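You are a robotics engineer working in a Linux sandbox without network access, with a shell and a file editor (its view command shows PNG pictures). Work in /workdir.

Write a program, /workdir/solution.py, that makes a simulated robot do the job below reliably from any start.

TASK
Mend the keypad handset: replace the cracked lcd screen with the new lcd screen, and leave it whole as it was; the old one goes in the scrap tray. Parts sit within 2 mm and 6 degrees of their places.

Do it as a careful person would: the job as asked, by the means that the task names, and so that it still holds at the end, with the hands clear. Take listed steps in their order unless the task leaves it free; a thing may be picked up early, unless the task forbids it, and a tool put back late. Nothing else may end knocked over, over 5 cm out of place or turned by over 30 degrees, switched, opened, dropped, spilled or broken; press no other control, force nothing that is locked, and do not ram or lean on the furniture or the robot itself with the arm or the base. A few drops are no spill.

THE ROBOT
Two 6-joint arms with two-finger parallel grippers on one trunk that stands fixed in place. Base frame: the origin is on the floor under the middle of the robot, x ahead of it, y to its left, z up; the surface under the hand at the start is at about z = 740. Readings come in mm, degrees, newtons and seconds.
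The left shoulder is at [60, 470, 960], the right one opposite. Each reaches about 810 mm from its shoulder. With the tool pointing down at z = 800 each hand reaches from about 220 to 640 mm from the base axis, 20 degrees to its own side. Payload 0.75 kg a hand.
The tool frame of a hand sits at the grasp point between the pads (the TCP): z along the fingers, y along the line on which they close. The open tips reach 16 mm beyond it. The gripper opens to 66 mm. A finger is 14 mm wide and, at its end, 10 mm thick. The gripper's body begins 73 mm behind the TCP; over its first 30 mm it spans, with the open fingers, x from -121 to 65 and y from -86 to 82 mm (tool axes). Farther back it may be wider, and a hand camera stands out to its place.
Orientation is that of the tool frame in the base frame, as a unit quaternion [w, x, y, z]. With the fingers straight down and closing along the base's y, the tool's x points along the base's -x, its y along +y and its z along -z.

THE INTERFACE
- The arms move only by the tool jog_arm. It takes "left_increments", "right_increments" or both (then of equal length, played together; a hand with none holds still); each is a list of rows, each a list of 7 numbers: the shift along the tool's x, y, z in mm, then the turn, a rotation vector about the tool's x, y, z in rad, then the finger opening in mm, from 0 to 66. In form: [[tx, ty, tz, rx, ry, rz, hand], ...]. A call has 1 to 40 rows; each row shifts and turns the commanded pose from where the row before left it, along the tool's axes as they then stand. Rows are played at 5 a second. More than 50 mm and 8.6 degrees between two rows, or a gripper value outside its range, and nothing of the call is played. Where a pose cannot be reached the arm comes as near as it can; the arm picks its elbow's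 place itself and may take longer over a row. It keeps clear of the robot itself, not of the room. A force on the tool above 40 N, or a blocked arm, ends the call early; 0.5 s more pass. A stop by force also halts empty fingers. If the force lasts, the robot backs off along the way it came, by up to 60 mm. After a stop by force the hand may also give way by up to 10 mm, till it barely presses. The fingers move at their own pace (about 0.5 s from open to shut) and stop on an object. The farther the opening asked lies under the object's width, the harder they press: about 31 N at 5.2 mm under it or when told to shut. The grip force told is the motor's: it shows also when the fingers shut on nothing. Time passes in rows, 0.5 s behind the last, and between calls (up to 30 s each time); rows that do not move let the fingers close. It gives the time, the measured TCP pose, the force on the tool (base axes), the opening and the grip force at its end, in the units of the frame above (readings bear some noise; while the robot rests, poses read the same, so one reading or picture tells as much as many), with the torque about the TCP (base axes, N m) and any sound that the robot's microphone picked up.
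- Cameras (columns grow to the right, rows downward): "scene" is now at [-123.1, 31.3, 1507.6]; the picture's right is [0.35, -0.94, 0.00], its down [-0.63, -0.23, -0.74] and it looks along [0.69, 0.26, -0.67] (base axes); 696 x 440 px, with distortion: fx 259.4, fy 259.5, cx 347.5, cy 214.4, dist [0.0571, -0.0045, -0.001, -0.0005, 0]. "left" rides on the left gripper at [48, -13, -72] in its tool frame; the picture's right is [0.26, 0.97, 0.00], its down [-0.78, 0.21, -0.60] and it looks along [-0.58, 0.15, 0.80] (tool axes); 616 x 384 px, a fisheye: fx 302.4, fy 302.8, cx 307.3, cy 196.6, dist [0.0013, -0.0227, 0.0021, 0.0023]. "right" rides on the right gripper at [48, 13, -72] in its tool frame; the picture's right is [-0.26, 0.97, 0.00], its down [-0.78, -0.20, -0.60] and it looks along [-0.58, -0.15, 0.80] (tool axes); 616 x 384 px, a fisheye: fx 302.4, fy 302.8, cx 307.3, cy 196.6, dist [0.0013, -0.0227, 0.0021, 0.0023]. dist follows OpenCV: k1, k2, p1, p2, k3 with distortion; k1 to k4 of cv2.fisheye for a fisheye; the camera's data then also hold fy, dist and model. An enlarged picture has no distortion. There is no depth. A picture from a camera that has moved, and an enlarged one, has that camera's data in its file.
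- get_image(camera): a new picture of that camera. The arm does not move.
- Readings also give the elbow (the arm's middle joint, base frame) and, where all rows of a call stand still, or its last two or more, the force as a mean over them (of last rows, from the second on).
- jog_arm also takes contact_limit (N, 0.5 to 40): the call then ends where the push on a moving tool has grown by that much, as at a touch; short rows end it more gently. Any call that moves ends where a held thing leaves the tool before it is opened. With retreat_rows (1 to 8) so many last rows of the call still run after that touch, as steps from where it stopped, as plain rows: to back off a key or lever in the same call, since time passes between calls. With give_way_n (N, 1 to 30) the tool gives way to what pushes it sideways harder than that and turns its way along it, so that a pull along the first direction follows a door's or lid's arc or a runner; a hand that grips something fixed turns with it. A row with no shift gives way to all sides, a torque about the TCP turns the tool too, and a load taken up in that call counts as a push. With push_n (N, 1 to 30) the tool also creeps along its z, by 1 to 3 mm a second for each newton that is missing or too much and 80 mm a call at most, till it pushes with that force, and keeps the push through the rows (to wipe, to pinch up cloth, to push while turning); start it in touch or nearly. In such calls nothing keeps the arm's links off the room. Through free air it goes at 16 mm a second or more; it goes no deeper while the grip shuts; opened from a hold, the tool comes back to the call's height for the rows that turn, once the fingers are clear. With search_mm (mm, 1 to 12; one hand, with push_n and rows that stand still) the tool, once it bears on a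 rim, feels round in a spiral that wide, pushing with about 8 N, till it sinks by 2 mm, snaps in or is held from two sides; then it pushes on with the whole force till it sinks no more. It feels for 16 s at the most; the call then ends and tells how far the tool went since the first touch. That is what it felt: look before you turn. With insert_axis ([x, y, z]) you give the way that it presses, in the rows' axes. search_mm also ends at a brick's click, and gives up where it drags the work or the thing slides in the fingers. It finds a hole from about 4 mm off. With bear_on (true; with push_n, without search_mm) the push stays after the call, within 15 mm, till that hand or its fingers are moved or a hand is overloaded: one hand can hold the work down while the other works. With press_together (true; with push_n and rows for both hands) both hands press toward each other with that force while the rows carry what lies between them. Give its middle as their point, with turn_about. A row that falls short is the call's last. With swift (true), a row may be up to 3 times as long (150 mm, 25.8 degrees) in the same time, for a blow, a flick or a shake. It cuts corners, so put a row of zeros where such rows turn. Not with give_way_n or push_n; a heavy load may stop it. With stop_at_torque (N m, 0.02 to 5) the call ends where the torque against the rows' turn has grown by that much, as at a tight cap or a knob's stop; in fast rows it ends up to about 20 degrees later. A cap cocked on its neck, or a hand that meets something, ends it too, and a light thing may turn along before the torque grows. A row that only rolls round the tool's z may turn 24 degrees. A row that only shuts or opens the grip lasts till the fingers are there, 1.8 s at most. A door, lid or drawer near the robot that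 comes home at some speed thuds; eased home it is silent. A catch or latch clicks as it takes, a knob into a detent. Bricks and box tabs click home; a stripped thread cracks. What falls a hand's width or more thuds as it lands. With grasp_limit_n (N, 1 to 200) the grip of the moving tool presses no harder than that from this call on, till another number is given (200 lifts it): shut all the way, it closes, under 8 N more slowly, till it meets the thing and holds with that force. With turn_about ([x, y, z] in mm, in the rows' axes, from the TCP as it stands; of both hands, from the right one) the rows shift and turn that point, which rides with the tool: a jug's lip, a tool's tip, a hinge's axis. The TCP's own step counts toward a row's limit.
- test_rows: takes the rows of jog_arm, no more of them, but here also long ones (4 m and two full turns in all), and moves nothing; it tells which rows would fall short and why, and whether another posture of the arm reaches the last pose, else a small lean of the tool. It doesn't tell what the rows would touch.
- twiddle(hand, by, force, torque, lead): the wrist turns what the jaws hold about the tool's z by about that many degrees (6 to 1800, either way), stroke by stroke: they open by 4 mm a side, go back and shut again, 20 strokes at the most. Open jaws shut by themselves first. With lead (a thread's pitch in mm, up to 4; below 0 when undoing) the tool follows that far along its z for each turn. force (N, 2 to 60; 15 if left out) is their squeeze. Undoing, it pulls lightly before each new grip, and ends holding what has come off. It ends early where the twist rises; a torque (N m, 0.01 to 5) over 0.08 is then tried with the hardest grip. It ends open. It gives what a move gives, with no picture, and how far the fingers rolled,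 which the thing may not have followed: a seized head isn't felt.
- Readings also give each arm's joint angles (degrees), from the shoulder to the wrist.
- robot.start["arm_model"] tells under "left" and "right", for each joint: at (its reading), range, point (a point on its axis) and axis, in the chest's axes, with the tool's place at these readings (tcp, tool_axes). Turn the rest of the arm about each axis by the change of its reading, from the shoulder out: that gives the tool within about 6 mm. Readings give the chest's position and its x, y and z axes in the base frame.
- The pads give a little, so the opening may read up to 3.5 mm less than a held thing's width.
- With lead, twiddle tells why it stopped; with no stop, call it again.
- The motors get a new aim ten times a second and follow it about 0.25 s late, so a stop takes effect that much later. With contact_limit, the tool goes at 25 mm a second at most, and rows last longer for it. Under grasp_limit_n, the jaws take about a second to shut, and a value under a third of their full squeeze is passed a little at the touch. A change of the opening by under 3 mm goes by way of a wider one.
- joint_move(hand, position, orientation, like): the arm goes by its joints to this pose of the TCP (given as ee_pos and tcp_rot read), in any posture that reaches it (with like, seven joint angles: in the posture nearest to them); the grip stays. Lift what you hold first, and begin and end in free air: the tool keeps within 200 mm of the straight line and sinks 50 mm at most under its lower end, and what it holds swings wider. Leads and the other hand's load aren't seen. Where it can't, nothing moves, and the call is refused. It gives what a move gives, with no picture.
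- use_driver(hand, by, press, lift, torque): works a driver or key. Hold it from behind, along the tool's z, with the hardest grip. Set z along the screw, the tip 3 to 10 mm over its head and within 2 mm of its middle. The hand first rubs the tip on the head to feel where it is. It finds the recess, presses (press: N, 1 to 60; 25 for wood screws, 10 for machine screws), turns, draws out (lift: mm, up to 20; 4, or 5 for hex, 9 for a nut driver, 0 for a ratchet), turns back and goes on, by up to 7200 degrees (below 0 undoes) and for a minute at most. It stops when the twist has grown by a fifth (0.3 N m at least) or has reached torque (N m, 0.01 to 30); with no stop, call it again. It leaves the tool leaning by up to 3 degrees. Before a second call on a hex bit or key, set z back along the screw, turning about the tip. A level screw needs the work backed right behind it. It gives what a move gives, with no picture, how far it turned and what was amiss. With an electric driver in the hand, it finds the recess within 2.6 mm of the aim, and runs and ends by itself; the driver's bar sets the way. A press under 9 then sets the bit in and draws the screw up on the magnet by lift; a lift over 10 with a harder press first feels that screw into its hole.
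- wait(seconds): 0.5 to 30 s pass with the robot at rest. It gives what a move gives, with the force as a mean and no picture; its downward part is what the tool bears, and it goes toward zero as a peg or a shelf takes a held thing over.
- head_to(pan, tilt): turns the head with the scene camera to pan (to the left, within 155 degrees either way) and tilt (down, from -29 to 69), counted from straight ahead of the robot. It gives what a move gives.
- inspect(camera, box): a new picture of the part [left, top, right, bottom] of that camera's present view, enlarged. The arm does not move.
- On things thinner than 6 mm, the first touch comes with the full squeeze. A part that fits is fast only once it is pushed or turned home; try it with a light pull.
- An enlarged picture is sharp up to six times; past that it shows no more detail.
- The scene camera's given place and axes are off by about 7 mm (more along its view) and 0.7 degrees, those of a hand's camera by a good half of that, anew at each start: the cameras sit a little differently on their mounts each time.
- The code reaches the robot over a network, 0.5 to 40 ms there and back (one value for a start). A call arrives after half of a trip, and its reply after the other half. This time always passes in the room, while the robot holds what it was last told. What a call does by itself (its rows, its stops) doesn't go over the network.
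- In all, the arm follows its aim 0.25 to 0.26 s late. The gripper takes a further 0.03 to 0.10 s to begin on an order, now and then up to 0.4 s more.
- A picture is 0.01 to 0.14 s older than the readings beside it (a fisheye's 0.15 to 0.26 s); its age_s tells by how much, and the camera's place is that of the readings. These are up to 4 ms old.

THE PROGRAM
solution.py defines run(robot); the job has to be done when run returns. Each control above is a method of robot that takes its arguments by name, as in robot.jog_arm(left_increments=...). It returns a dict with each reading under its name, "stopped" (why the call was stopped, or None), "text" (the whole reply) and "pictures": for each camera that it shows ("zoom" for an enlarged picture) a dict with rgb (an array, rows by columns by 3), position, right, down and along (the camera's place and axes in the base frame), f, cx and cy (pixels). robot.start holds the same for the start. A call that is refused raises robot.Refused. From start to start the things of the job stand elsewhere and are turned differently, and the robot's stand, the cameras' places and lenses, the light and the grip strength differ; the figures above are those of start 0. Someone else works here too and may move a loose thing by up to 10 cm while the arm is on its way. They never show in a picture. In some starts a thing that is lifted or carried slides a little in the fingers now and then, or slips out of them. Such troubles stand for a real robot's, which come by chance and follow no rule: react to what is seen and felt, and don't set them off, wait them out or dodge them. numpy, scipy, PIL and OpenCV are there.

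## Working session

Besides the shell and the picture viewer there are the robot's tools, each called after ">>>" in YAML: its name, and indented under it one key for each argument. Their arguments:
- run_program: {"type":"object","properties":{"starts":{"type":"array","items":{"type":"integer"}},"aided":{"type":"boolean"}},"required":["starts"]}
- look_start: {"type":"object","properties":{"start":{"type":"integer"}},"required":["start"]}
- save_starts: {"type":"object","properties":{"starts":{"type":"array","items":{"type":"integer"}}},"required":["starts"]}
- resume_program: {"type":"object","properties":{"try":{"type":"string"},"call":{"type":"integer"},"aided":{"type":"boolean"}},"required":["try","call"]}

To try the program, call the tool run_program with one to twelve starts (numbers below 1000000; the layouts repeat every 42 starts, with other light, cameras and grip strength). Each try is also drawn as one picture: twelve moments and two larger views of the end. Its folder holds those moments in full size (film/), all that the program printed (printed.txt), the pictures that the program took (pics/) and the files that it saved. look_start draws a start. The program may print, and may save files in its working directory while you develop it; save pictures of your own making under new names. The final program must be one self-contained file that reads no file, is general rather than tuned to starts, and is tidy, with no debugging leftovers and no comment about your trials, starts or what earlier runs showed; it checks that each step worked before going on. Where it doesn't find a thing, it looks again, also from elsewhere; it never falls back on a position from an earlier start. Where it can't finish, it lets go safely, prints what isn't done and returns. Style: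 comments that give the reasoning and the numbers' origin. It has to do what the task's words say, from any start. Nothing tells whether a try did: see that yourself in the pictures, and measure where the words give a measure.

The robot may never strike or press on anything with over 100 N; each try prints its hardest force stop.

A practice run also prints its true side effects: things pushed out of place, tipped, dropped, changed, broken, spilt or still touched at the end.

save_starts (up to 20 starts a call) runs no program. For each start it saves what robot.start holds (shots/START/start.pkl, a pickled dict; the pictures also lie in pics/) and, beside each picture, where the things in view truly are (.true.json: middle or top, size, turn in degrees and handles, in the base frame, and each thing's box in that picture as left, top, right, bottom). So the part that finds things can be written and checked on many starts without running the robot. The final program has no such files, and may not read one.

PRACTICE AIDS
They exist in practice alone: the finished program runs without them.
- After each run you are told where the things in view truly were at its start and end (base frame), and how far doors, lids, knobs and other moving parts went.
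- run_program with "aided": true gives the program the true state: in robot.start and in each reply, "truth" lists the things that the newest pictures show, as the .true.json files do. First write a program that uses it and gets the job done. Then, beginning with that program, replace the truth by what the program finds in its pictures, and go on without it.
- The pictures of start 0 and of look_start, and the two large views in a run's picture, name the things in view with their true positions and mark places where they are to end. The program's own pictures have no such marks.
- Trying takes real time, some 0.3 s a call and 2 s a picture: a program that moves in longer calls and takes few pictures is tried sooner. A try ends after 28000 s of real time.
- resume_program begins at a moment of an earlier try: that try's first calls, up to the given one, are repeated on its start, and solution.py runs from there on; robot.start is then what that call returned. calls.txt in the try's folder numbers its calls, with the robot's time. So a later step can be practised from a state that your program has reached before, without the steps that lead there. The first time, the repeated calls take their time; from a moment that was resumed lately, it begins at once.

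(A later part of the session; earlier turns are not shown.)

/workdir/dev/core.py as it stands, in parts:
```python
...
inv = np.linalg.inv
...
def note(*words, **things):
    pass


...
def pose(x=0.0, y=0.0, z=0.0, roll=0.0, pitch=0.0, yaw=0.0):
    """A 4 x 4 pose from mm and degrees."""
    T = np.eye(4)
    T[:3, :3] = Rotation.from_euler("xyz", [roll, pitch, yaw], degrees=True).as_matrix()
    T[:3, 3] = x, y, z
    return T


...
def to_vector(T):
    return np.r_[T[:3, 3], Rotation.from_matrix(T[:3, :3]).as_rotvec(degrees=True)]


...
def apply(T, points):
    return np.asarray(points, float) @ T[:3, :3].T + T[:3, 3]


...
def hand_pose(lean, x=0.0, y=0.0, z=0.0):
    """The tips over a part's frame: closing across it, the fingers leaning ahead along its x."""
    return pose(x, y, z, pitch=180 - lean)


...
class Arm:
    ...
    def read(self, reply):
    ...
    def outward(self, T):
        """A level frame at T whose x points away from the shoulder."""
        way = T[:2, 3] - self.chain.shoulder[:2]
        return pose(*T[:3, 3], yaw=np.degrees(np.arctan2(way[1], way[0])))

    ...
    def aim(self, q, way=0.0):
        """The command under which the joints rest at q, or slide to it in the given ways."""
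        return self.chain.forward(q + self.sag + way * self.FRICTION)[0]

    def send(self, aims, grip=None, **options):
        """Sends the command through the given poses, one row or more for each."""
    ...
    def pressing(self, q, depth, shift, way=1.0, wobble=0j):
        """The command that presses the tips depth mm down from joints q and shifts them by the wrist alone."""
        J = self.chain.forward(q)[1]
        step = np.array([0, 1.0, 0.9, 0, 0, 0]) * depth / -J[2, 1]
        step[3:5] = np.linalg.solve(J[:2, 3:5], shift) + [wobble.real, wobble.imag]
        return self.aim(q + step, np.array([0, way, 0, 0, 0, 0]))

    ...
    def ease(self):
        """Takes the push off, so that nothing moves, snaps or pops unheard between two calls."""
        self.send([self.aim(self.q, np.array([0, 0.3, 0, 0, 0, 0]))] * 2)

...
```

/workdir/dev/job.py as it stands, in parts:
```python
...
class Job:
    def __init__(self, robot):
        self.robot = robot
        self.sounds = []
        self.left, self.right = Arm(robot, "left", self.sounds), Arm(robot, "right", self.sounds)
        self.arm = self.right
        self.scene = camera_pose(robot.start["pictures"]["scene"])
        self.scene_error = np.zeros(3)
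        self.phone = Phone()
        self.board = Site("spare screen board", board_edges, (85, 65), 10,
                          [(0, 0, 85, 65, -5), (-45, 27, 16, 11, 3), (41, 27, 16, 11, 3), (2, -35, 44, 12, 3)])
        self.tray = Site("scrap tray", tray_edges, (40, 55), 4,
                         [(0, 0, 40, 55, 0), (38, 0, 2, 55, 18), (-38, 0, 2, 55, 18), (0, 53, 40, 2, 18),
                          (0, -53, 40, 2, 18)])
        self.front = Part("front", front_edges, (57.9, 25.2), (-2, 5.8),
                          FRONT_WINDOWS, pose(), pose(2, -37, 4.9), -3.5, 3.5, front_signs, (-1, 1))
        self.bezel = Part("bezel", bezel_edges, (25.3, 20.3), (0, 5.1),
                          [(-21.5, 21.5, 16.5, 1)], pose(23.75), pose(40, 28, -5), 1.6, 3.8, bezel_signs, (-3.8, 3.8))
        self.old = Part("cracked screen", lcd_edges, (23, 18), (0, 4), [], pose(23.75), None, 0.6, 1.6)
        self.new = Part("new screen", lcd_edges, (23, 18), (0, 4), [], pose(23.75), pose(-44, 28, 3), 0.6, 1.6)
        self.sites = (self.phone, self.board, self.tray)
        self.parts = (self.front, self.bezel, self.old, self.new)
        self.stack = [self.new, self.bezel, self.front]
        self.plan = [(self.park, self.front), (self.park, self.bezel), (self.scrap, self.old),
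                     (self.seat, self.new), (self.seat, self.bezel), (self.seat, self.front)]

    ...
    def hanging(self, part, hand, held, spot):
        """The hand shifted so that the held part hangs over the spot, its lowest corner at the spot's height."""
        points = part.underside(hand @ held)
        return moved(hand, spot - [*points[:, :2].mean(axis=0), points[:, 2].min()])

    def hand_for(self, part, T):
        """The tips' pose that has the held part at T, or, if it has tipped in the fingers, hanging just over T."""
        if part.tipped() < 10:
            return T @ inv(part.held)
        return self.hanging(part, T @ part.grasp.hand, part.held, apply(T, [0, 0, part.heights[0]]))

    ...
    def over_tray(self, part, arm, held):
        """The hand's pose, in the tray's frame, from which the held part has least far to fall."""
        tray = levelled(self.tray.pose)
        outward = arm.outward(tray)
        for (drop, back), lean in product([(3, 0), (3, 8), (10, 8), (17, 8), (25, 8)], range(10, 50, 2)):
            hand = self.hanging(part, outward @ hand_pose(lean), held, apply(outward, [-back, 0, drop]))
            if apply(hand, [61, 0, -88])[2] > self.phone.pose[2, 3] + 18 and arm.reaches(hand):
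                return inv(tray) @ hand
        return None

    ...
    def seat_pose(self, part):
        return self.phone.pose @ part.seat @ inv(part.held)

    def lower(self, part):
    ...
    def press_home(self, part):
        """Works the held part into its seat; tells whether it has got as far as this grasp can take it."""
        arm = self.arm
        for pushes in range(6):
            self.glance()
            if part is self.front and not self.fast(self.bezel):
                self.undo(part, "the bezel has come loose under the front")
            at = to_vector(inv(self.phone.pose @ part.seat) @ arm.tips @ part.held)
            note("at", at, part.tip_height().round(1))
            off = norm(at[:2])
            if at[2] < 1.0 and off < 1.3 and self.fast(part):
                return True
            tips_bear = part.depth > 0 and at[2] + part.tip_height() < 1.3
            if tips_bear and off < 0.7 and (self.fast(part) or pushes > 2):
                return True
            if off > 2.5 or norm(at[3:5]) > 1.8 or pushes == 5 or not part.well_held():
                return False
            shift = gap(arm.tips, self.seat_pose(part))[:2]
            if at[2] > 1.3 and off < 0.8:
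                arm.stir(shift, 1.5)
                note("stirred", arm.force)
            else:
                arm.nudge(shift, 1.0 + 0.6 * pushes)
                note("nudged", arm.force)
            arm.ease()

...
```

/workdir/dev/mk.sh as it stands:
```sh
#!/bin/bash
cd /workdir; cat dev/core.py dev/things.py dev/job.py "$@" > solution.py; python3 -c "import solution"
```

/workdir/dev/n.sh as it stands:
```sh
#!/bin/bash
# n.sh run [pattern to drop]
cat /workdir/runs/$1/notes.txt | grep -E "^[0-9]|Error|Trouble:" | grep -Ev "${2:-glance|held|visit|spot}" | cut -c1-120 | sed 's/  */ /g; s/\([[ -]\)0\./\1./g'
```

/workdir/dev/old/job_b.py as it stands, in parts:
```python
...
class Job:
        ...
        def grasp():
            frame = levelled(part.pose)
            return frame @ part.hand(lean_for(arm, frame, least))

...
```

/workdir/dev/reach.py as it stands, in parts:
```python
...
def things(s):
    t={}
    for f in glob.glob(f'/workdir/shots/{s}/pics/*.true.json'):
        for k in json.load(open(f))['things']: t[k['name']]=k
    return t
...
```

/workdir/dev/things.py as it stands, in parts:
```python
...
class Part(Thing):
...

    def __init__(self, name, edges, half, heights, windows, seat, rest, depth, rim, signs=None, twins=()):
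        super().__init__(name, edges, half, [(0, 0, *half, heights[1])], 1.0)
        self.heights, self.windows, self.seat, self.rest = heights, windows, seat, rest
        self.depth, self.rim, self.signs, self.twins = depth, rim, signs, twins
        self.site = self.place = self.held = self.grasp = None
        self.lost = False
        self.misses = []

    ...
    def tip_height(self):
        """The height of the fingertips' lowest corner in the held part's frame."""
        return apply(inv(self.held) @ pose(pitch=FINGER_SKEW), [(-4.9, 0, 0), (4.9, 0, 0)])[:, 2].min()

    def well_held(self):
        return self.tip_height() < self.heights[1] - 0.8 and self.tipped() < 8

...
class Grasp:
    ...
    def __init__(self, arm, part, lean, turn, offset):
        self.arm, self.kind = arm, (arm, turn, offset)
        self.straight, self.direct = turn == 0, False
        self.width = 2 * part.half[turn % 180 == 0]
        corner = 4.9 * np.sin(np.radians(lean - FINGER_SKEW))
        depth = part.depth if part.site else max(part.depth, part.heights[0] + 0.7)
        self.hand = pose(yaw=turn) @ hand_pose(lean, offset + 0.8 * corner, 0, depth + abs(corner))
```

```bash
cd /workdir; python3 - <<'E'
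def sub(f,a,b):
    s=open(f).read(); assert s.count(a)==1,(f,a,s.count(a)); open(f,'w').write(s.replace(a,b))
T='dev/things.py'; J='dev/job.py'; C='dev/core.py'
sub(T,'''    def well_held(self):''','''    def cant(self):
        """The roll that the part keeps when it is put down, since levelling it would dip a fingertip."""
        roll = to_vector(self.grasp.hand @ self.held)[3]
        room = 0.7 + np.degrees(max(self.tip_height() - 1.0, 0) / 28) if self.depth > 0 else 10
        roll -= np.clip(roll, -room, room)
        return pose(z=self.half[1] * np.sin(np.radians(abs(roll))), roll=roll)

    def well_held(self):''')
sub(T,'''        depth = part.depth if part.site else max(part.depth, part.heights[0] + 0.7)
''','''        depth = part.depth if part.site else max(part.depth, part.heights[0] + 0.7)
        if part.site and not isinstance(part.site, Phone):
            depth += part.ride
''')
sub(T,"seat, rest, depth, rim, signs=None, twins=()):","seat, rest, depth, rim, signs=None, twins=(), ride=0.0):")
sub(T,"self.depth, self.rim, self.signs, self.twins = depth, rim, signs, twins","self.depth, self.rim, self.signs, self.twins, self.ride = depth, rim, signs, twins, ride")
sub(J,"bezel_signs, (-3.8, 3.8))","bezel_signs, (-3.8, 3.8), 0.7)")
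sub(J,"pose(-44, 28, 3), 0.6, 1.6)","pose(-44, 28, 3), 0.6, 1.6, ride=0.3)")
sub(J,"            return T @ inv(part.held)\n","            return T @ part.cant() @ inv(part.held)\n")
sub(J,"        return self.phone.pose @ part.seat @ inv(part.held)\n","        return self.hand_for(part, self.phone.pose @ part.seat)\n")
sub(J,"at = to_vector(inv(self.phone.pose @ part.seat) @ arm.tips @ part.held)","at = to_vector(inv(self.seat_pose(part) @ part.held) @ arm.tips @ part.held)")
sub(J,"at[2] + part.tip_height() < 1.3","at[2] + part.cant()[2, 3] + part.tip_height() < 1.4")
sub(J,'''note("at", at, part.tip_height().round(1))''','''note("at", at, part.tip_height().round(1), "r%.1f" % to_vector(part.grasp.hand @ part.held)[3])''')
sub(C,"self.send([self.aim(self.q, np.array([0, 0.3, 0, 0, 0, 0]))] * 2)","self.send([self.pressing(self.q, 0.2, np.zeros(2), 0.6)] * 2)")
E
dev/mk.sh dev/hook.py; python3 dev/tr.py 035:1 60 95 tray cracked; dev/n.sh 035_start1 "xxxx|glance|held" | awk '$1>=62 && $1<=85'
```

```text
60  cracked lcd  [489, -50, 772] y-90 t0 [770, 774] | scrap tray [496, 109, 751] y-61 t0 [740, 762]
78  cracked lcd  [489, -50, 781] y-90 t1 [778, 783]
79  cracked lcd  [488, -51, 791] y-90 t1 [789, 794]
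80  cracked lcd  [490, -50, 804] y-90 t1 [801, 806]
81  cracked lcd  [478, 103, 800] y-34 t22 [789, 810]
83  cracked lcd  [492, 102, 785] y-35 t24 [773, 796]
84  cracked lcd  [488, 102, 772] y-35 t23 [761, 784]
85  cracked lcd  [490, 103, 772] y-35 t24 [761, 783] | scrap tray [493, 107, 751] y-61 t0 [740, 762]
86  cracked lcd  [490, 103, 758] y-35 t23 [747, 770]
87  cracked lcd  [491, 104, 746] y-34 t0 [744, 748]
64 k16 lying bezel 63/67+6 [50.87 -140.70 -25.63 -.12 -.17 -9.75]
64 parked [-.72 1.27 -.30 -.23 -.02 -.07]
64 ===== scrap cracked screen
64 chose right (0, 0) -14.0 True 27
67 k17 site phone holder 63/65+139 [463.15 -50.27 770.45 .03 .11 -1.53]
67 chose right (0, 0) -14.0 True 19
67 in tray [-75.40 -137.77 25.71 -.00 -.00 -30.67]
71 land [.12 .27 .43 .24 -.03 -.25]
73 beside [1.08 -1.16 .89]
75 beside [.19 .08 .07]
77 gripped [.54 -.07 .71 .09 .14 -.01] 34.6
82 k21 site scrap tray 28/28+0 [496.54 106.76 746.58 1.81 -1.17 26.27]
84 land [-1.83 -.45 -.10 -.53 -.26 -.04]
85 land [.55 .73 -.46 .20 .24 .04]
```

>>> run_program:
  starts: [19,4,42,57]
  aided: true

```text
start 19: the program ran to its end; ended at 336 s after 198 calls; force stops 0; side effects: none; picture: runs/036_start19/film.png
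truly, at the start (base frame, mm): new lcd screen middle [351.0, -235.0, 755.0], turned -118.0 degrees; keypad phone middle [415.0, -100.0, 767.0], turned -90.0 degrees; keypad middle [387.0, -100.0, 774.0], turned -90.0 degrees; phone front middle [415.0, -100.0, 772.0], turned -90.0 degrees; cracked lcd screen middle [439.0, -100.0, 772.0], turned -90.0 degrees; scrap top [396.0, 41.0, 744.0], turned -118.0 degrees; scrap tray middle [396.0, 41.0, 751.0], turned -118.0 degrees; phone holder middle [415.0, -100.0, 753.0], turned -90.0 degrees; spare screen board middle [376.0, -281.0, 750.0], turned -118.0 degrees; keypad phone leaflet middle [711.0, -136.0, 873.0], turned -95.0 degrees
truly, at the end (base frame, mm): new lcd screen middle [439.0, -100.0, 772.0], turned -90.0 degrees; keypad phone middle [415.0, -100.0, 767.0], turned -90.0 degrees; keypad middle [387.0, -100.0, 774.0], turned -90.0 degrees; screen bezel middle [439.0, -101.0, 773.0], turned -90.0 degrees; phone front middle [415.0, -100.0, 772.0], turned -90.0 degrees; cracked lcd screen middle [396.0, 40.0, 746.0], turned -32.0 degrees; scrap top [396.0, 41.0, 744.0], turned -118.0 degrees; spare screen board middle [376.0, -281.0, 750.0], turned -118.0 degrees; folded blue t-shirt middle [455.0, 496.0, 769.0], turned -89.0 degrees; folded blue t-shirt middle [461.0, 488.0, 749.0], turned -91.0 degrees; replacement screen middle [355.0, -583.0, 754.0], turned -90.0 degrees; phone holder middle [415.0, -100.0, 753.0], turned -90.0 degrees; scrap tray middle [396.0, 41.0, 751.0], turned -118.0 degrees; pressure plate middle [515.0, -583.0, 757.0], turned -90.0 degrees; purple phone middle [355.0, -675.0, 757.0], turned -90.0 degrees; phone board middle [435.0, -675.0, 746.0], turned -90.0 degrees
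calls 198 downs 3 stirs 3 lands 12 []

start 4: the program ran to its end; ended at 360 s after 209 calls; force stops 0; side effects: none; picture: runs/036_start4/film.png
truly, at the start (base frame, mm): new lcd screen middle [346.0, -142.0, 755.0], turned -118.0 degrees; keypad phone middle [365.0, 0.0, 767.0], turned -90.0 degrees; keypad middle [337.0, 0.0, 774.0], turned -90.0 degrees; phone front middle [365.0, 0.0, 772.0], turned -90.0 degrees; cracked lcd screen middle [389.0, 0.0, 772.0], turned -90.0 degrees; scrap top [390.0, 197.0, 744.0], turned -117.0 degrees; spare screen board middle [372.0, -187.0, 750.0], turned -118.0 degrees; scrap tray middle [390.0, 197.0, 751.0], turned -117.0 degrees; phone holder middle [365.0, 0.0, 753.0], turned -90.0 degrees; replacement screen middle [305.0, -483.0, 754.0], turned -90.0 degrees; pressure plate middle [465.0, -483.0, 757.0], turned -90.0 degrees; keypad phone leaflet middle [701.0, 13.0, 873.0], turned -108.0 degrees
truly, at the end (base frame, mm): new lcd screen middle [389.0, 0.0, 772.0], turned -90.0 degrees; keypad phone middle [365.0, 0.0, 767.0], turned -90.0 degrees; keypad middle [337.0, 0.0, 774.0], turned -90.0 degrees; screen bezel middle [389.0, 0.0, 773.0], turned -90.0 degrees; phone front middle [365.0, 0.0, 772.0], turned -90.0 degrees; cracked lcd screen middle [390.0, 196.0, 746.0], turned -135.0 degrees; scrap top [390.0, 197.0, 744.0], turned -117.0 degrees; replacement screen middle [305.0, -483.0, 754.0], turned -90.0 degrees; scrap tray middle [390.0, 197.0, 751.0], turned -117.0 degrees; spare screen board middle [372.0, -187.0, 750.0], turned -118.0 degrees; pressure plate middle [465.0, -483.0, 757.0], turned -90.0 degrees; purple phone middle [305.0, -575.0, 757.0], turned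 -90.0 degrees; folded blue t-shirt middle [405.0, 596.0, 769.0], turned -89.0 degrees; phone board middle [385.0, -575.0, 746.0], turned -90.0 degrees; folded blue t-shirt middle [411.0, 588.0, 749.0], turned -91.0 degrees; foam pad middle [465.0, -575.0, 755.0], turned -90.0 degrees
calls 209 downs 3 stirs 1 lands 22 []

start 42: the program ran to its end; ended at 431 s after 250 calls; force stops 0; side effects: none; picture: runs/036_start42/film.png
truly, at the start (base frame, mm): new lcd screen middle [358.0, -122.0, 755.0], turned -104.0 degrees; keypad phone middle [415.0, 0.0, 767.0], turned -90.0 degrees; keypad middle [387.0, 0.0, 774.0], turned -90.0 degrees; phone front middle [415.0, 0.0, 772.0], turned -90.0 degrees; cracked lcd screen middle [439.0, 0.0, 772.0], turned -90.0 degrees; scrap top [416.0, 205.0, 744.0], turned -59.0 degrees; scrap tray middle [416.0, 205.0, 751.0], turned -59.0 degrees; spare screen board middle [394.0, -159.0, 750.0], turned -104.0 degrees; phone holder middle [415.0, 0.0, 753.0], turned -90.0 degrees; keypad phone leaflet middle [668.0, 77.0, 873.0], turned -74.0 degrees; replacement screen middle [355.0, -483.0, 754.0], turned -90.0 degrees
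truly, at the end (base frame, mm): new lcd screen middle [439.0, 0.0, 772.0], turned -90.0 degrees; keypad phone middle [415.0, 0.0, 767.0], turned -90.0 degrees; keypad middle [387.0, 0.0, 774.0], turned -90.0 degrees; screen bezel middle [439.0, 0.0, 773.0], turned -90.0 degrees; phone front middle [415.0, 0.0, 772.0], turned -90.0 degrees; cracked lcd screen middle [416.0, 202.0, 746.0], turned -127.0 degrees; scrap top [416.0, 205.0, 744.0], turned -59.0 degrees; replacement screen middle [355.0, -483.0, 754.0], turned -90.0 degrees; scrap tray middle [416.0, 205.0, 751.0], turned -59.0 degrees; spare screen board middle [394.0, -159.0, 750.0], turned -104.0 degrees; purple phone middle [355.0, -575.0, 757.0], turned -90.0 degrees; pressure plate middle [515.0, -483.0, 757.0], turned -90.0 degrees; phone board middle [435.0, -575.0, 746.0], turned -90.0 degrees; folded blue t-shirt middle [455.0, 596.0, 769.0], turned -89.0 degrees; folded blue t-shirt middle [461.0, 588.0, 749.0], turned -91.0 degrees; foam pad middle [515.0, -575.0, 755.0], turned -90.0 degrees
calls 250 downs 3 stirs 3 lands 19 ['167   TROUBLE the right arm was stopped: stopped in row 11 (right hand): the held thing le']

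start 57: the program ran to its end; ended at 385 s after 226 calls; force stops 0; side effects: none; picture: runs/036_start57/film.png
truly, at the start (base frame, mm): new lcd screen middle [311.0, -229.0, 755.0], turned -92.0 degrees; keypad phone middle [365.0, -50.0, 767.0], turned -90.0 degrees; keypad middle [337.0, -50.0, 774.0], turned -90.0 degrees; phone front middle [365.0, -50.0, 772.0], turned -90.0 degrees; cracked lcd screen middle [389.0, -50.0, 772.0], turned -90.0 degrees; scrap top [356.0, 127.0, 744.0], turned -119.0 degrees; spare screen board middle [355.0, -259.0, 750.0], turned -92.0 degrees; phone holder middle [365.0, -50.0, 753.0], turned -90.0 degrees; scrap tray middle [356.0, 127.0, 751.0], turned -119.0 degrees; replacement screen middle [305.0, -533.0, 754.0], turned -90.0 degrees; pressure plate middle [465.0, -533.0, 757.0], turned -90.0 degrees; keypad phone leaflet middle [729.0, -103.0, 873.0], turned -101.0 degrees
truly, at the end (base frame, mm): new lcd screen middle [389.0, -50.0, 772.0], turned -90.0 degrees; keypad phone middle [365.0, -50.0, 767.0], turned -90.0 degrees; keypad middle [337.0, -50.0, 774.0], turned -90.0 degrees; screen bezel middle [389.0, -50.0, 773.0], turned -90.0 degrees; phone front middle [365.0, -50.0, 772.0], turned -90.0 degrees; cracked lcd screen middle [343.0, 125.0, 746.0], turned -24.0 degrees; scrap top [351.0, 129.0, 744.0], turned -119.0 degrees; spare screen board middle [355.0, -259.0, 750.0], turned -92.0 degrees; folded blue t-shirt middle [405.0, 546.0, 769.0], turned -89.0 degrees; replacement screen middle [305.0, -533.0, 754.0], turned -90.0 degrees; scrap tray middle [351.0, 129.0, 751.0], turned -119.0 degrees; folded blue t-shirt middle [411.0, 538.0, 749.0], turned -91.0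 degrees; pressure plate middle [465.0, -533.0, 757.0], turned -90.0 degrees; phone holder middle [365.0, -50.0, 753.0], turned -90.0 degrees; purple phone middle [305.0, -625.0, 757.0], turned -90.0 degrees; phone board middle [385.0, -625.0, 746.0], turned -90.0 degrees
calls 226 downs 4 stirs 4 lands 21 []
```

```bash
cd /workdir; python3 - <<'E'
def sub(f,a,b):
    s=open(f).read(); assert s.count(a)==1,(f,a,s.count(a)); open(f,'w').write(s.replace(a,b))
J='dev/job.py'
sub(J,'''        for (drop, back), lean in product([(3, 0), (3, 8), (10, 8), (17, 8), (25, 8)], range(10, 50, 2)):
            hand = self.hanging(part, outward @ hand_pose(lean), held, apply(outward, [-back, 0, drop]))
''','''        nearer = -12 * np.sign(tray[:3, 1] @ outward[:3, 0])
        for (y, drop), lean in product([(0, 3)] + [(nearer, drop) for drop in (3, 10, 17, 25)], range(10, 50, 2)):
            hand = self.hanging(part, outward @ hand_pose(lean), held, apply(tray, [0, y, drop]))
''')
E
dev/mk.sh dev/hook.py; rm -rf runs/00* runs/01* runs/02[0-8]*; du -sh runs
```

```text
698M	runs
```

>>> run_program:
  starts: [43,45,47,48,49,51,52,55,58,60]
  aided: true

```text
start 43: the program ran to its end; ended at 385 s after 220 calls; force stops 0; side effects: none; picture: runs/037_start43/film.png
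truly, at the start (base frame, mm): new lcd screen middle [429.0, -179.0, 755.0], turned -99.0 degrees; keypad middle [437.0, -50.0, 774.0], turned -90.0 degrees; phone front middle [465.0, -50.0, 772.0], turned -90.0 degrees; cracked lcd screen middle [489.0, -50.0, 772.0], turned -90.0 degrees; scrap top [496.0, 109.0, 744.0], turned -61.0 degrees; spare screen board middle [468.0, -214.0, 750.0], turned -99.0 degrees; phone holder middle [465.0, -50.0, 753.0], turned -90.0 degrees; scrap tray middle [496.0, 109.0, 751.0], turned -61.0 degrees; replacement screen middle [405.0, -533.0, 754.0], turned -90.0 degrees
truly, at the end (base frame, mm): new lcd screen middle [489.0, -50.0, 772.0], turned -90.0 degrees; keypad phone middle [465.0, -50.0, 767.0], turned -90.0 degrees; keypad middle [437.0, -50.0, 774.0], turned -90.0 degrees; screen bezel middle [489.0, -50.0, 773.0], turned -90.0 degrees; phone front middle [465.0, -50.0, 772.0], turned -90.0 degrees; cracked lcd screen middle [502.0, 102.0, 746.0], turned -39.0 degrees; scrap top [496.0, 109.0, 744.0], turned -61.0 degrees; spare screen board middle [468.0, -214.0, 750.0], turned -99.0 degrees; replacement screen middle [405.0, -533.0, 754.0], turned -90.0 degrees; folded blue t-shirt middle [505.0, 546.0, 769.0], turned -89.0 degrees; folded blue t-shirt middle [511.0, 538.0, 749.0], turned -91.0 degrees; scrap tray middle [496.0, 109.0, 751.0], turned -61.0 degrees; purple phone middle [405.0, -625.0, 757.0], turned -90.0 degrees; phone holder middle [465.0, -50.0, 753.0], turned -90.0 degrees; pressure plate middle [565.0, -533.0, 757.0], turned -90.0 degrees; phone board middle [485.0, -625.0, 746.0], turned -90.0 degrees
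calls 220 downs 3 stirs 8 lands 19 []

start 45: the program ran to its end; ended at 354 s after 205 calls; force stops 0; side effects: none; picture: runs/037_start45/film.png
truly, at the start (base frame, mm): new lcd screen middle [408.0, -206.0, 755.0], turned -91.0 degrees; keypad middle [437.0, -100.0, 774.0], turned -90.0 degrees; phone front middle [465.0, -100.0, 772.0], turned -90.0 degrees; cracked lcd screen middle [489.0, -100.0, 772.0], turned -90.0 degrees; scrap top [402.0, 105.0, 744.0], turned -87.0 degrees; scrap tray middle [402.0, 105.0, 751.0], turned -87.0 degrees; spare screen board middle [451.0, -235.0, 750.0], turned -91.0 degrees; phone holder middle [465.0, -100.0, 753.0], turned -90.0 degrees
truly, at the end (base frame, mm): new lcd screen middle [489.0, -100.0, 772.0], turned -90.0 degrees; keypad phone middle [465.0, -100.0, 767.0], turned -90.0 degrees; keypad middle [437.0, -100.0, 774.0], turned -90.0 degrees; screen bezel middle [489.0, -100.0, 773.0], turned -90.0 degrees; phone front middle [465.0, -100.0, 772.0], turned -90.0 degrees; cracked lcd screen middle [400.0, 104.0, 746.0], turned -32.0 degrees; scrap top [402.0, 105.0, 744.0], turned -87.0 degrees; spare screen board middle [451.0, -235.0, 750.0], turned -91.0 degrees; folded blue t-shirt middle [505.0, 496.0, 769.0], turned -89.0 degrees; folded blue t-shirt middle [511.0, 488.0, 749.0], turned -91.0 degrees; scrap tray middle [402.0, 105.0, 751.0], turned -87.0 degrees; replacement screen middle [405.0, -583.0, 754.0], turned -90.0 degrees; phone holder middle [465.0, -100.0, 753.0], turned -90.0 degrees; purple phone middle [405.0, -675.0, 757.0], turned -90.0 degrees; pressure plate middle [565.0, -583.0, 757.0], turned -90.0 degrees
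calls 205 downs 3 stirs 2 lands 21 []

start 47: the program ran to its end; ended at 725 s after 447 calls; force stops 0; side effects: none; picture: runs/037_start47/film.png
truly, at the start (base frame, mm): new lcd screen middle [374.0, -130.0, 755.0], turned -70.0 degrees; keypad middle [337.0, 50.0, 774.0], turned -90.0 degrees; phone front middle [365.0, 50.0, 772.0], turned -90.0 degrees; cracked lcd screen middle [389.0, 50.0, 772.0], turned -90.0 degrees; scrap top [365.0, 198.0, 744.0], turned -130.0 degrees; scrap tray middle [365.0, 198.0, 751.0], turned -130.0 degrees; phone holder middle [365.0, 50.0, 753.0], turned -90.0 degrees; spare screen board middle [425.0, -141.0, 750.0], turned -70.0 degrees; keypad phone leaflet middle [676.0, 100.0, 873.0], turned -85.0 degrees
truly, at the end (base frame, mm): new lcd screen middle [389.0, 50.0, 772.0], turned -90.0 degrees; keypad phone middle [365.0, 49.0, 767.0], turned -90.0 degrees; keypad middle [337.0, 49.0, 774.0], turned -90.0 degrees; screen bezel middle [389.0, 49.0, 773.0], turned -89.0 degrees; phone front middle [365.0, 49.0, 772.0], turned -90.0 degrees; cracked lcd screen middle [365.0, 202.0, 746.0], turned -127.0 degrees; scrap top [365.0, 197.0, 744.0], turned -130.0 degrees; replacement screen middle [305.0, -433.0, 754.0], turned -90.0 degrees; scrap tray middle [365.0, 197.0, 751.0], turned -130.0 degrees; pressure plate middle [465.0, -433.0, 757.0], turned -90.0 degrees; purple phone middle [305.0, -525.0, 757.0], turned -90.0 degrees; phone board middle [385.0, -525.0, 746.0], turned -90.0 degrees; spare screen board middle [425.0, -141.0, 750.0], turned -70.0 degrees; foam pad middle [465.0, -525.0, 755.0], turned -90.0 degrees; phone holder middle [365.0, 49.0, 753.0], turned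 -90.0 degrees; bed pad middle [305.0, -617.0, 755.0], turned -90.0 degrees
calls 447 downs 10 stirs 14 lands 35 ['247   TROUBLE the bezel has come loose under the front', '362   TROUBLE the bezel has come loose under the front']

start 48: the program ran to its end; ended at 368 s after 216 calls; force stops 0; side effects: none; picture: runs/037_start48/film.png
truly, at the start (base frame, mm): new lcd screen middle [321.0, -147.0, 755.0], turned -76.0 degrees; keypad phone middle [365.0, 0.0, 767.0], turned -90.0 degrees; keypad middle [337.0, 0.0, 774.0], turned -90.0 degrees; phone front middle [365.0, 0.0, 772.0], turned -90.0 degrees; cracked lcd screen middle [389.0, 0.0, 772.0], turned -90.0 degrees; scrap top [323.0, 161.0, 744.0], turned -68.0 degrees; scrap tray middle [323.0, 161.0, 751.0], turned -68.0 degrees; spare screen board middle [371.0, -163.0, 750.0], turned -76.0 degrees; phone holder middle [365.0, 0.0, 753.0], turned -90.0 degrees; keypad phone leaflet middle [635.0, -46.0, 873.0], turned -86.0 degrees; replacement screen middle [305.0, -483.0, 754.0], turned -90.0 degrees
truly, at the end (base frame, mm): new lcd screen middle [389.0, 0.0, 772.0], turned -90.0 degrees; keypad phone middle [365.0, 0.0, 767.0], turned -90.0 degrees; keypad middle [337.0, 0.0, 774.0], turned -90.0 degrees; screen bezel middle [389.0, 0.0, 773.0], turned -90.0 degrees; phone front middle [365.0, 0.0, 772.0], turned -90.0 degrees; cracked lcd screen middle [318.0, 161.0, 746.0], turned -142.0 degrees; scrap top [321.0, 160.0, 744.0], turned -68.0 degrees; replacement screen middle [305.0, -483.0, 754.0], turned -90.0 degrees; scrap tray middle [321.0, 160.0, 751.0], turned -68.0 degrees; spare screen board middle [371.0, -163.0, 750.0], turned -76.0 degrees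; pressure plate middle [465.0, -483.0, 757.0], turned -90.0 degrees; purple phone middle [305.0, -575.0, 757.0], turned -90.0 degrees; folded blue t-shirt middle [405.0, 596.0, 769.0], turned -89.0 degrees; phone board middle [385.0, -575.0, 746.0], turned -90.0 degrees; folded blue t-shirt middle [411.0, 588.0, 749.0], turned -91.0 degrees; foam pad middle [465.0, -575.0, 755.0], turned -90.0 degrees
calls 216 downs 3 stirs 3 lands 13 []

start 49: the program ran to its end; ended at 539 s after 321 calls; force stops 0; side effects: none; picture: runs/037_start49/film.png
truly, at the start (base frame, mm): new lcd screen middle [393.0, -171.0, 755.0], turned -79.0 degrees; keypad middle [387.0, 0.0, 774.0], turned -90.0 degrees; phone front middle [415.0, 0.0, 772.0], turned -90.0 degrees; cracked lcd screen middle [439.0, 0.0, 772.0], turned -90.0 degrees; scrap top [361.0, 173.0, 744.0], turned -92.0 degrees; spare screen board middle [442.0, -190.0, 750.0], turned -79.0 degrees; phone holder middle [415.0, 0.0, 753.0], turned -90.0 degrees; scrap tray middle [361.0, 173.0, 751.0], turned -92.0 degrees; replacement screen middle [355.0, -483.0, 754.0], turned -90.0 degrees
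truly, at the end (base frame, mm): new lcd screen middle [439.0, 0.0, 772.0], turned -90.0 degrees; keypad phone middle [415.0, 0.0, 767.0], turned -90.0 degrees; keypad middle [387.0, 0.0, 774.0], turned -90.0 degrees; screen bezel middle [439.0, 0.0, 773.0], turned -90.0 degrees; phone front middle [415.0, 0.0, 772.0], turned -90.0 degrees; cracked lcd screen middle [360.0, 178.0, 746.0], turned -135.0 degrees; scrap top [361.0, 173.0, 744.0], turned -92.0 degrees; replacement screen middle [355.0, -483.0, 754.0], turned -90.0 degrees; scrap tray middle [361.0, 173.0, 751.0], turned -92.0 degrees; spare screen board middle [442.0, -190.0, 750.0], turned -79.0 degrees; purple phone middle [355.0, -575.0, 757.0], turned -90.0 degrees; pressure plate middle [515.0, -483.0, 757.0], turned -90.0 degrees; phone board middle [435.0, -575.0, 746.0], turned -90.0 degrees; folded blue t-shirt middle [455.0, 596.0, 769.0], turned -89.0 degrees; folded blue t-shirt middle [461.0, 588.0, 749.0], turned -91.0 degrees; foam pad middle [515.0, -575.0, 755.0], turned -90.0 degrees
calls 321 downs 5 stirs 6 lands 31 ['238   TROUBLE the bezel has come loose under the front']

start 51: the program ran to its end; ended at 400 s after 232 calls; force stops 0; side effects: none; picture: runs/037_start51/film.png
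truly, at the start (base frame, mm): new lcd screen middle [322.0, -175.0, 755.0], turned -81.0 degrees; keypad middle [337.0, 0.0, 774.0], turned -90.0 degrees; phone front middle [365.0, 0.0, 772.0], turned -90.0 degrees; cracked lcd screen middle [389.0, 0.0, 772.0], turned -90.0 degrees; scrap top [316.0, 139.0, 744.0], turned -112.0 degrees; scrap tray middle [316.0, 139.0, 751.0], turned -112.0 degrees; spare screen board middle [370.0, -196.0, 750.0], turned -81.0 degrees; phone holder middle [365.0, 0.0, 753.0], turned -90.0 degrees; keypad phone leaflet middle [636.0, -29.0, 873.0], turned -105.0 degrees
truly, at the end (base frame, mm): new lcd screen middle [389.0, 0.0, 772.0], turned -91.0 degrees; keypad phone middle [365.0, 0.0, 767.0], turned -90.0 degrees; keypad middle [337.0, 0.0, 774.0], turned -90.0 degrees; screen bezel middle [389.0, 0.0, 773.0], turned -90.0 degrees; phone front middle [365.0, 0.0, 772.0], turned -90.0 degrees; cracked lcd screen middle [316.0, 137.0, 746.0], turned -147.0 degrees; scrap top [316.0, 139.0, 744.0], turned -112.0 degrees; replacement screen middle [305.0, -483.0, 754.0], turned -90.0 degrees; spare screen board middle [370.0, -195.0, 750.0], turned -81.0 degrees; scrap tray middle [316.0, 139.0, 751.0], turned -112.0 degrees; pressure plate middle [465.0, -483.0, 757.0], turned -90.0 degrees; purple phone middle [305.0, -575.0, 757.0], turned -90.0 degrees; folded blue t-shirt middle [405.0, 596.0, 769.0], turned -89.0 degrees; phone board middle [385.0, -575.0, 746.0], turned -90.0 degrees; folded blue t-shirt middle [411.0, 588.0, 749.0], turned -91.0 degrees; foam pad middle [465.0, -575.0, 755.0], turned -90.0 degrees
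calls 232 downs 3 stirs 2 lands 15 ['163   TROUBLE the right arm was stopped: stopped in row 7 (right hand): the held thing lef']

start 52: the program ran to its end; ended at 344 s after 203 calls; force stops 0; side effects: none; picture: runs/037_start52/film.png
truly, at the start (base frame, mm): new lcd screen middle [333.0, -230.0, 755.0], turned -108.0 degrees; keypad phone middle [365.0, -100.0, 767.0], turned -90.0 degrees; keypad middle [337.0, -100.0, 774.0], turned -90.0 degrees; phone front middle [365.0, -100.0, 772.0], turned -90.0 degrees; cracked lcd screen middle [389.0, -100.0, 772.0], turned -90.0 degrees; scrap top [382.0, 98.0, 744.0], turned -75.0 degrees; spare screen board middle [366.0, -270.0, 750.0], turned -108.0 degrees; scrap tray middle [382.0, 98.0, 751.0], turned -75.0 degrees; phone holder middle [365.0, -100.0, 753.0], turned -90.0 degrees; keypad phone leaflet middle [696.0, -87.0, 873.0], turned -95.0 degrees
truly, at the end (base frame, mm): new lcd screen middle [389.0, -100.0, 772.0], turned -90.0 degrees; keypad phone middle [365.0, -100.0, 767.0], turned -90.0 degrees; keypad middle [337.0, -100.0, 774.0], turned -90.0 degrees; screen bezel middle [389.0, -100.0, 773.0], turned -90.0 degrees; phone front middle [365.0, -100.0, 772.0], turned -90.0 degrees; cracked lcd screen middle [377.0, 95.0, 746.0], turned -29.0 degrees; scrap top [382.0, 98.0, 744.0], turned -75.0 degrees; spare screen board middle [366.0, -270.0, 750.0], turned -108.0 degrees; folded blue t-shirt middle [405.0, 496.0, 769.0], turned -89.0 degrees; folded blue t-shirt middle [411.0, 488.0, 749.0], turned -91.0 degrees; phone holder middle [365.0, -100.0, 753.0], turned -90.0 degrees; replacement screen middle [305.0, -583.0, 754.0], turned -90.0 degrees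; scrap tray middle [382.0, 98.0, 751.0], turned -75.0 degrees; pressure plate middle [465.0, -583.0, 757.0], turned -90.0 degrees; purple phone middle [305.0, -675.0, 757.0], turned -90.0 degrees; phone board middle [385.0, -675.0, 746.0], turned -90.0 degrees
calls 203 downs 3 stirs 3 lands 17 []

start 55: the program ran to its end; ended at 388 s after 236 calls; force stops 0; side effects: none; picture: runs/037_start55/film.png
truly, at the start (base frame, mm): new lcd screen middle [420.0, -256.0, 755.0], turned -105.0 degrees; keypad middle [437.0, -100.0, 774.0], turned -90.0 degrees; phone front middle [465.0, -100.0, 772.0], turned -90.0 degrees; cracked lcd screen middle [489.0, -100.0, 772.0], turned -90.0 degrees; scrap top [475.0, 108.0, 744.0], turned -68.0 degrees; spare screen board middle [456.0, -294.0, 750.0], turned -105.0 degrees; scrap tray middle [475.0, 108.0, 751.0], turned -68.0 degrees; phone holder middle [465.0, -100.0, 753.0], turned -90.0 degrees
truly, at the end (base frame, mm): new lcd screen middle [489.0, -100.0, 772.0], turned -90.0 degrees; keypad phone middle [465.0, -100.0, 767.0], turned -90.0 degrees; keypad middle [437.0, -100.0, 774.0], turned -90.0 degrees; screen bezel middle [489.0, -100.0, 773.0], turned -90.0 degrees; phone front middle [465.0, -100.0, 772.0], turned -90.0 degrees; cracked lcd screen middle [473.0, 105.0, 746.0], turned -41.0 degrees; scrap top [475.0, 108.0, 744.0], turned -68.0 degrees; spare screen board middle [456.0, -294.0, 750.0], turned -105.0 degrees; folded blue t-shirt middle [505.0, 496.0, 769.0], turned -89.0 degrees; folded blue t-shirt middle [511.0, 488.0, 749.0], turned -91.0 degrees; replacement screen middle [405.0, -583.0, 754.0], turned -90.0 degrees; scrap tray middle [475.0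, 108.0, 751.0], turned -68.0 degrees; phone holder middle [465.0, -100.0, 753.0], turned -90.0 degrees; purple phone middle [405.0, -675.0, 757.0], turned -90.0 degrees; pressure plate middle [565.0, -583.0, 757.0], turned -90.0 degrees
calls 236 downs 4 stirs 6 lands 15 []

start 58: the program ran to its end; ended at 397 s after 244 calls; force stops 0; side effects: none; picture: runs/037_start58/film.png
truly, at the start (base frame, mm): new lcd screen middle [320.0, -89.0, 755.0], turned -106.0 degrees; keypad middle [387.0, 50.0, 774.0], turned -90.0 degrees; phone front middle [415.0, 50.0, 772.0], turned -90.0 degrees; cracked lcd screen middle [439.0, 50.0, 772.0], turned -90.0 degrees; scrap top [375.0, 229.0, 744.0], turned -85.0 degrees; spare screen board middle [354.0, -128.0, 750.0], turned -106.0 degrees; phone holder middle [415.0, 50.0, 753.0], turned -90.0 degrees; scrap tray middle [375.0, 229.0, 751.0], turned -85.0 degrees; keypad phone leaflet middle [703.0, 55.0, 873.0], turned -99.0 degrees
truly, at the end (base frame, mm): new lcd screen middle [439.0, 50.0, 772.0], turned -90.0 degrees; keypad phone middle [415.0, 50.0, 767.0], turned -90.0 degrees; keypad middle [387.0, 50.0, 774.0], turned -90.0 degrees; screen bezel middle [439.0, 50.0, 773.0], turned -90.0 degrees; phone front middle [415.0, 50.0, 772.0], turned -90.0 degrees; cracked lcd screen middle [377.0, 229.0, 746.0], turned -125.0 degrees; scrap top [375.0, 229.0, 744.0], turned -85.0 degrees; replacement screen middle [355.0, -433.0, 754.0], turned -90.0 degrees; scrap tray middle [375.0, 229.0, 751.0], turned -85.0 degrees; purple phone middle [355.0, -525.0, 757.0], turned -90.0 degrees; spare screen board middle [354.0, -128.0, 750.0], turned -106.0 degrees; pressure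 plate middle [515.0, -433.0, 757.0], turned -90.0 degrees; phone board middle [435.0, -525.0, 746.0], turned -90.0 degrees; foam pad middle [515.0, -525.0, 755.0], turned -90.0 degrees; bed pad middle [355.0, -617.0, 755.0], turned -90.0 degrees; phone holder middle [415.0, 50.0, 753.0], turned -90.0 degrees
calls 244 downs 4 stirs 2 lands 16 []

start 60: the program ran to its end; ended at 346 s after 206 calls; force stops 0; side effects: none; picture: runs/037_start60/film.png
truly, at the start (base frame, mm): new lcd screen middle [354.0, -256.0, 755.0], turned -94.0 degrees; keypad phone middle [415.0, -150.0, 767.0], turned -90.0 degrees; keypad middle [387.0, -150.0, 774.0], turned -90.0 degrees; phone front middle [415.0, -150.0, 772.0], turned -90.0 degrees; cracked lcd screen middle [439.0, -150.0, 772.0], turned -90.0 degrees; scrap top [382.0, 11.0, 744.0], turned -125.0 degrees; scrap tray middle [382.0, 11.0, 751.0], turned -125.0 degrees; spare screen board middle [396.0, -287.0, 750.0], turned -94.0 degrees; phone holder middle [415.0, -150.0, 753.0], turned -90.0 degrees; replacement screen middle [355.0, -633.0, 754.0], turned -90.0 degrees; pressure plate middle [515.0, -633.0, 757.0], turned -90.0 degrees; keypad phone leaflet middle [682.0, -212.0, 873.0], turned -74.0 degrees; purple phone middle [355.0, -725.0, 757.0], turned -90.0 degrees
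truly, at the end (base frame, mm): new lcd screen middle [439.0, -150.0, 772.0], turned -90.0 degrees; keypad phone middle [415.0, -150.0, 767.0], turned -90.0 degrees; keypad middle [387.0, -150.0, 774.0], turned -90.0 degrees; screen bezel middle [439.0, -150.0, 773.0], turned -90.0 degrees; phone front middle [415.0, -150.0, 772.0], turned -90.0 degrees; cracked lcd screen middle [388.0, 8.0, 746.0], turned -36.0 degrees; scrap top [384.0, 10.0, 744.0], turned -125.0 degrees; spare screen board middle [396.0, -287.0, 750.0], turned -94.0 degrees; folded blue t-shirt middle [455.0, 446.0, 769.0], turned -89.0 degrees; folded blue t-shirt middle [461.0, 438.0, 749.0], turned -91.0 degrees; phone holder middle [415.0, -150.0, 753.0], turned -90.0 degrees; replacement screen middle [355.0, -633.0, 754.0], turned -90.0 degrees; scrap tray middle [384.0, 10.0, 751.0], turned -125.0 degrees; keypad phone leaflet middle [682.0, -212.0, 873.0], turned -74.0 degrees; pressure plate middle [515.0, -633.0, 757.0], turned -90.0 degrees
calls 206 downs 3 stirs 3 lands 16 []
```

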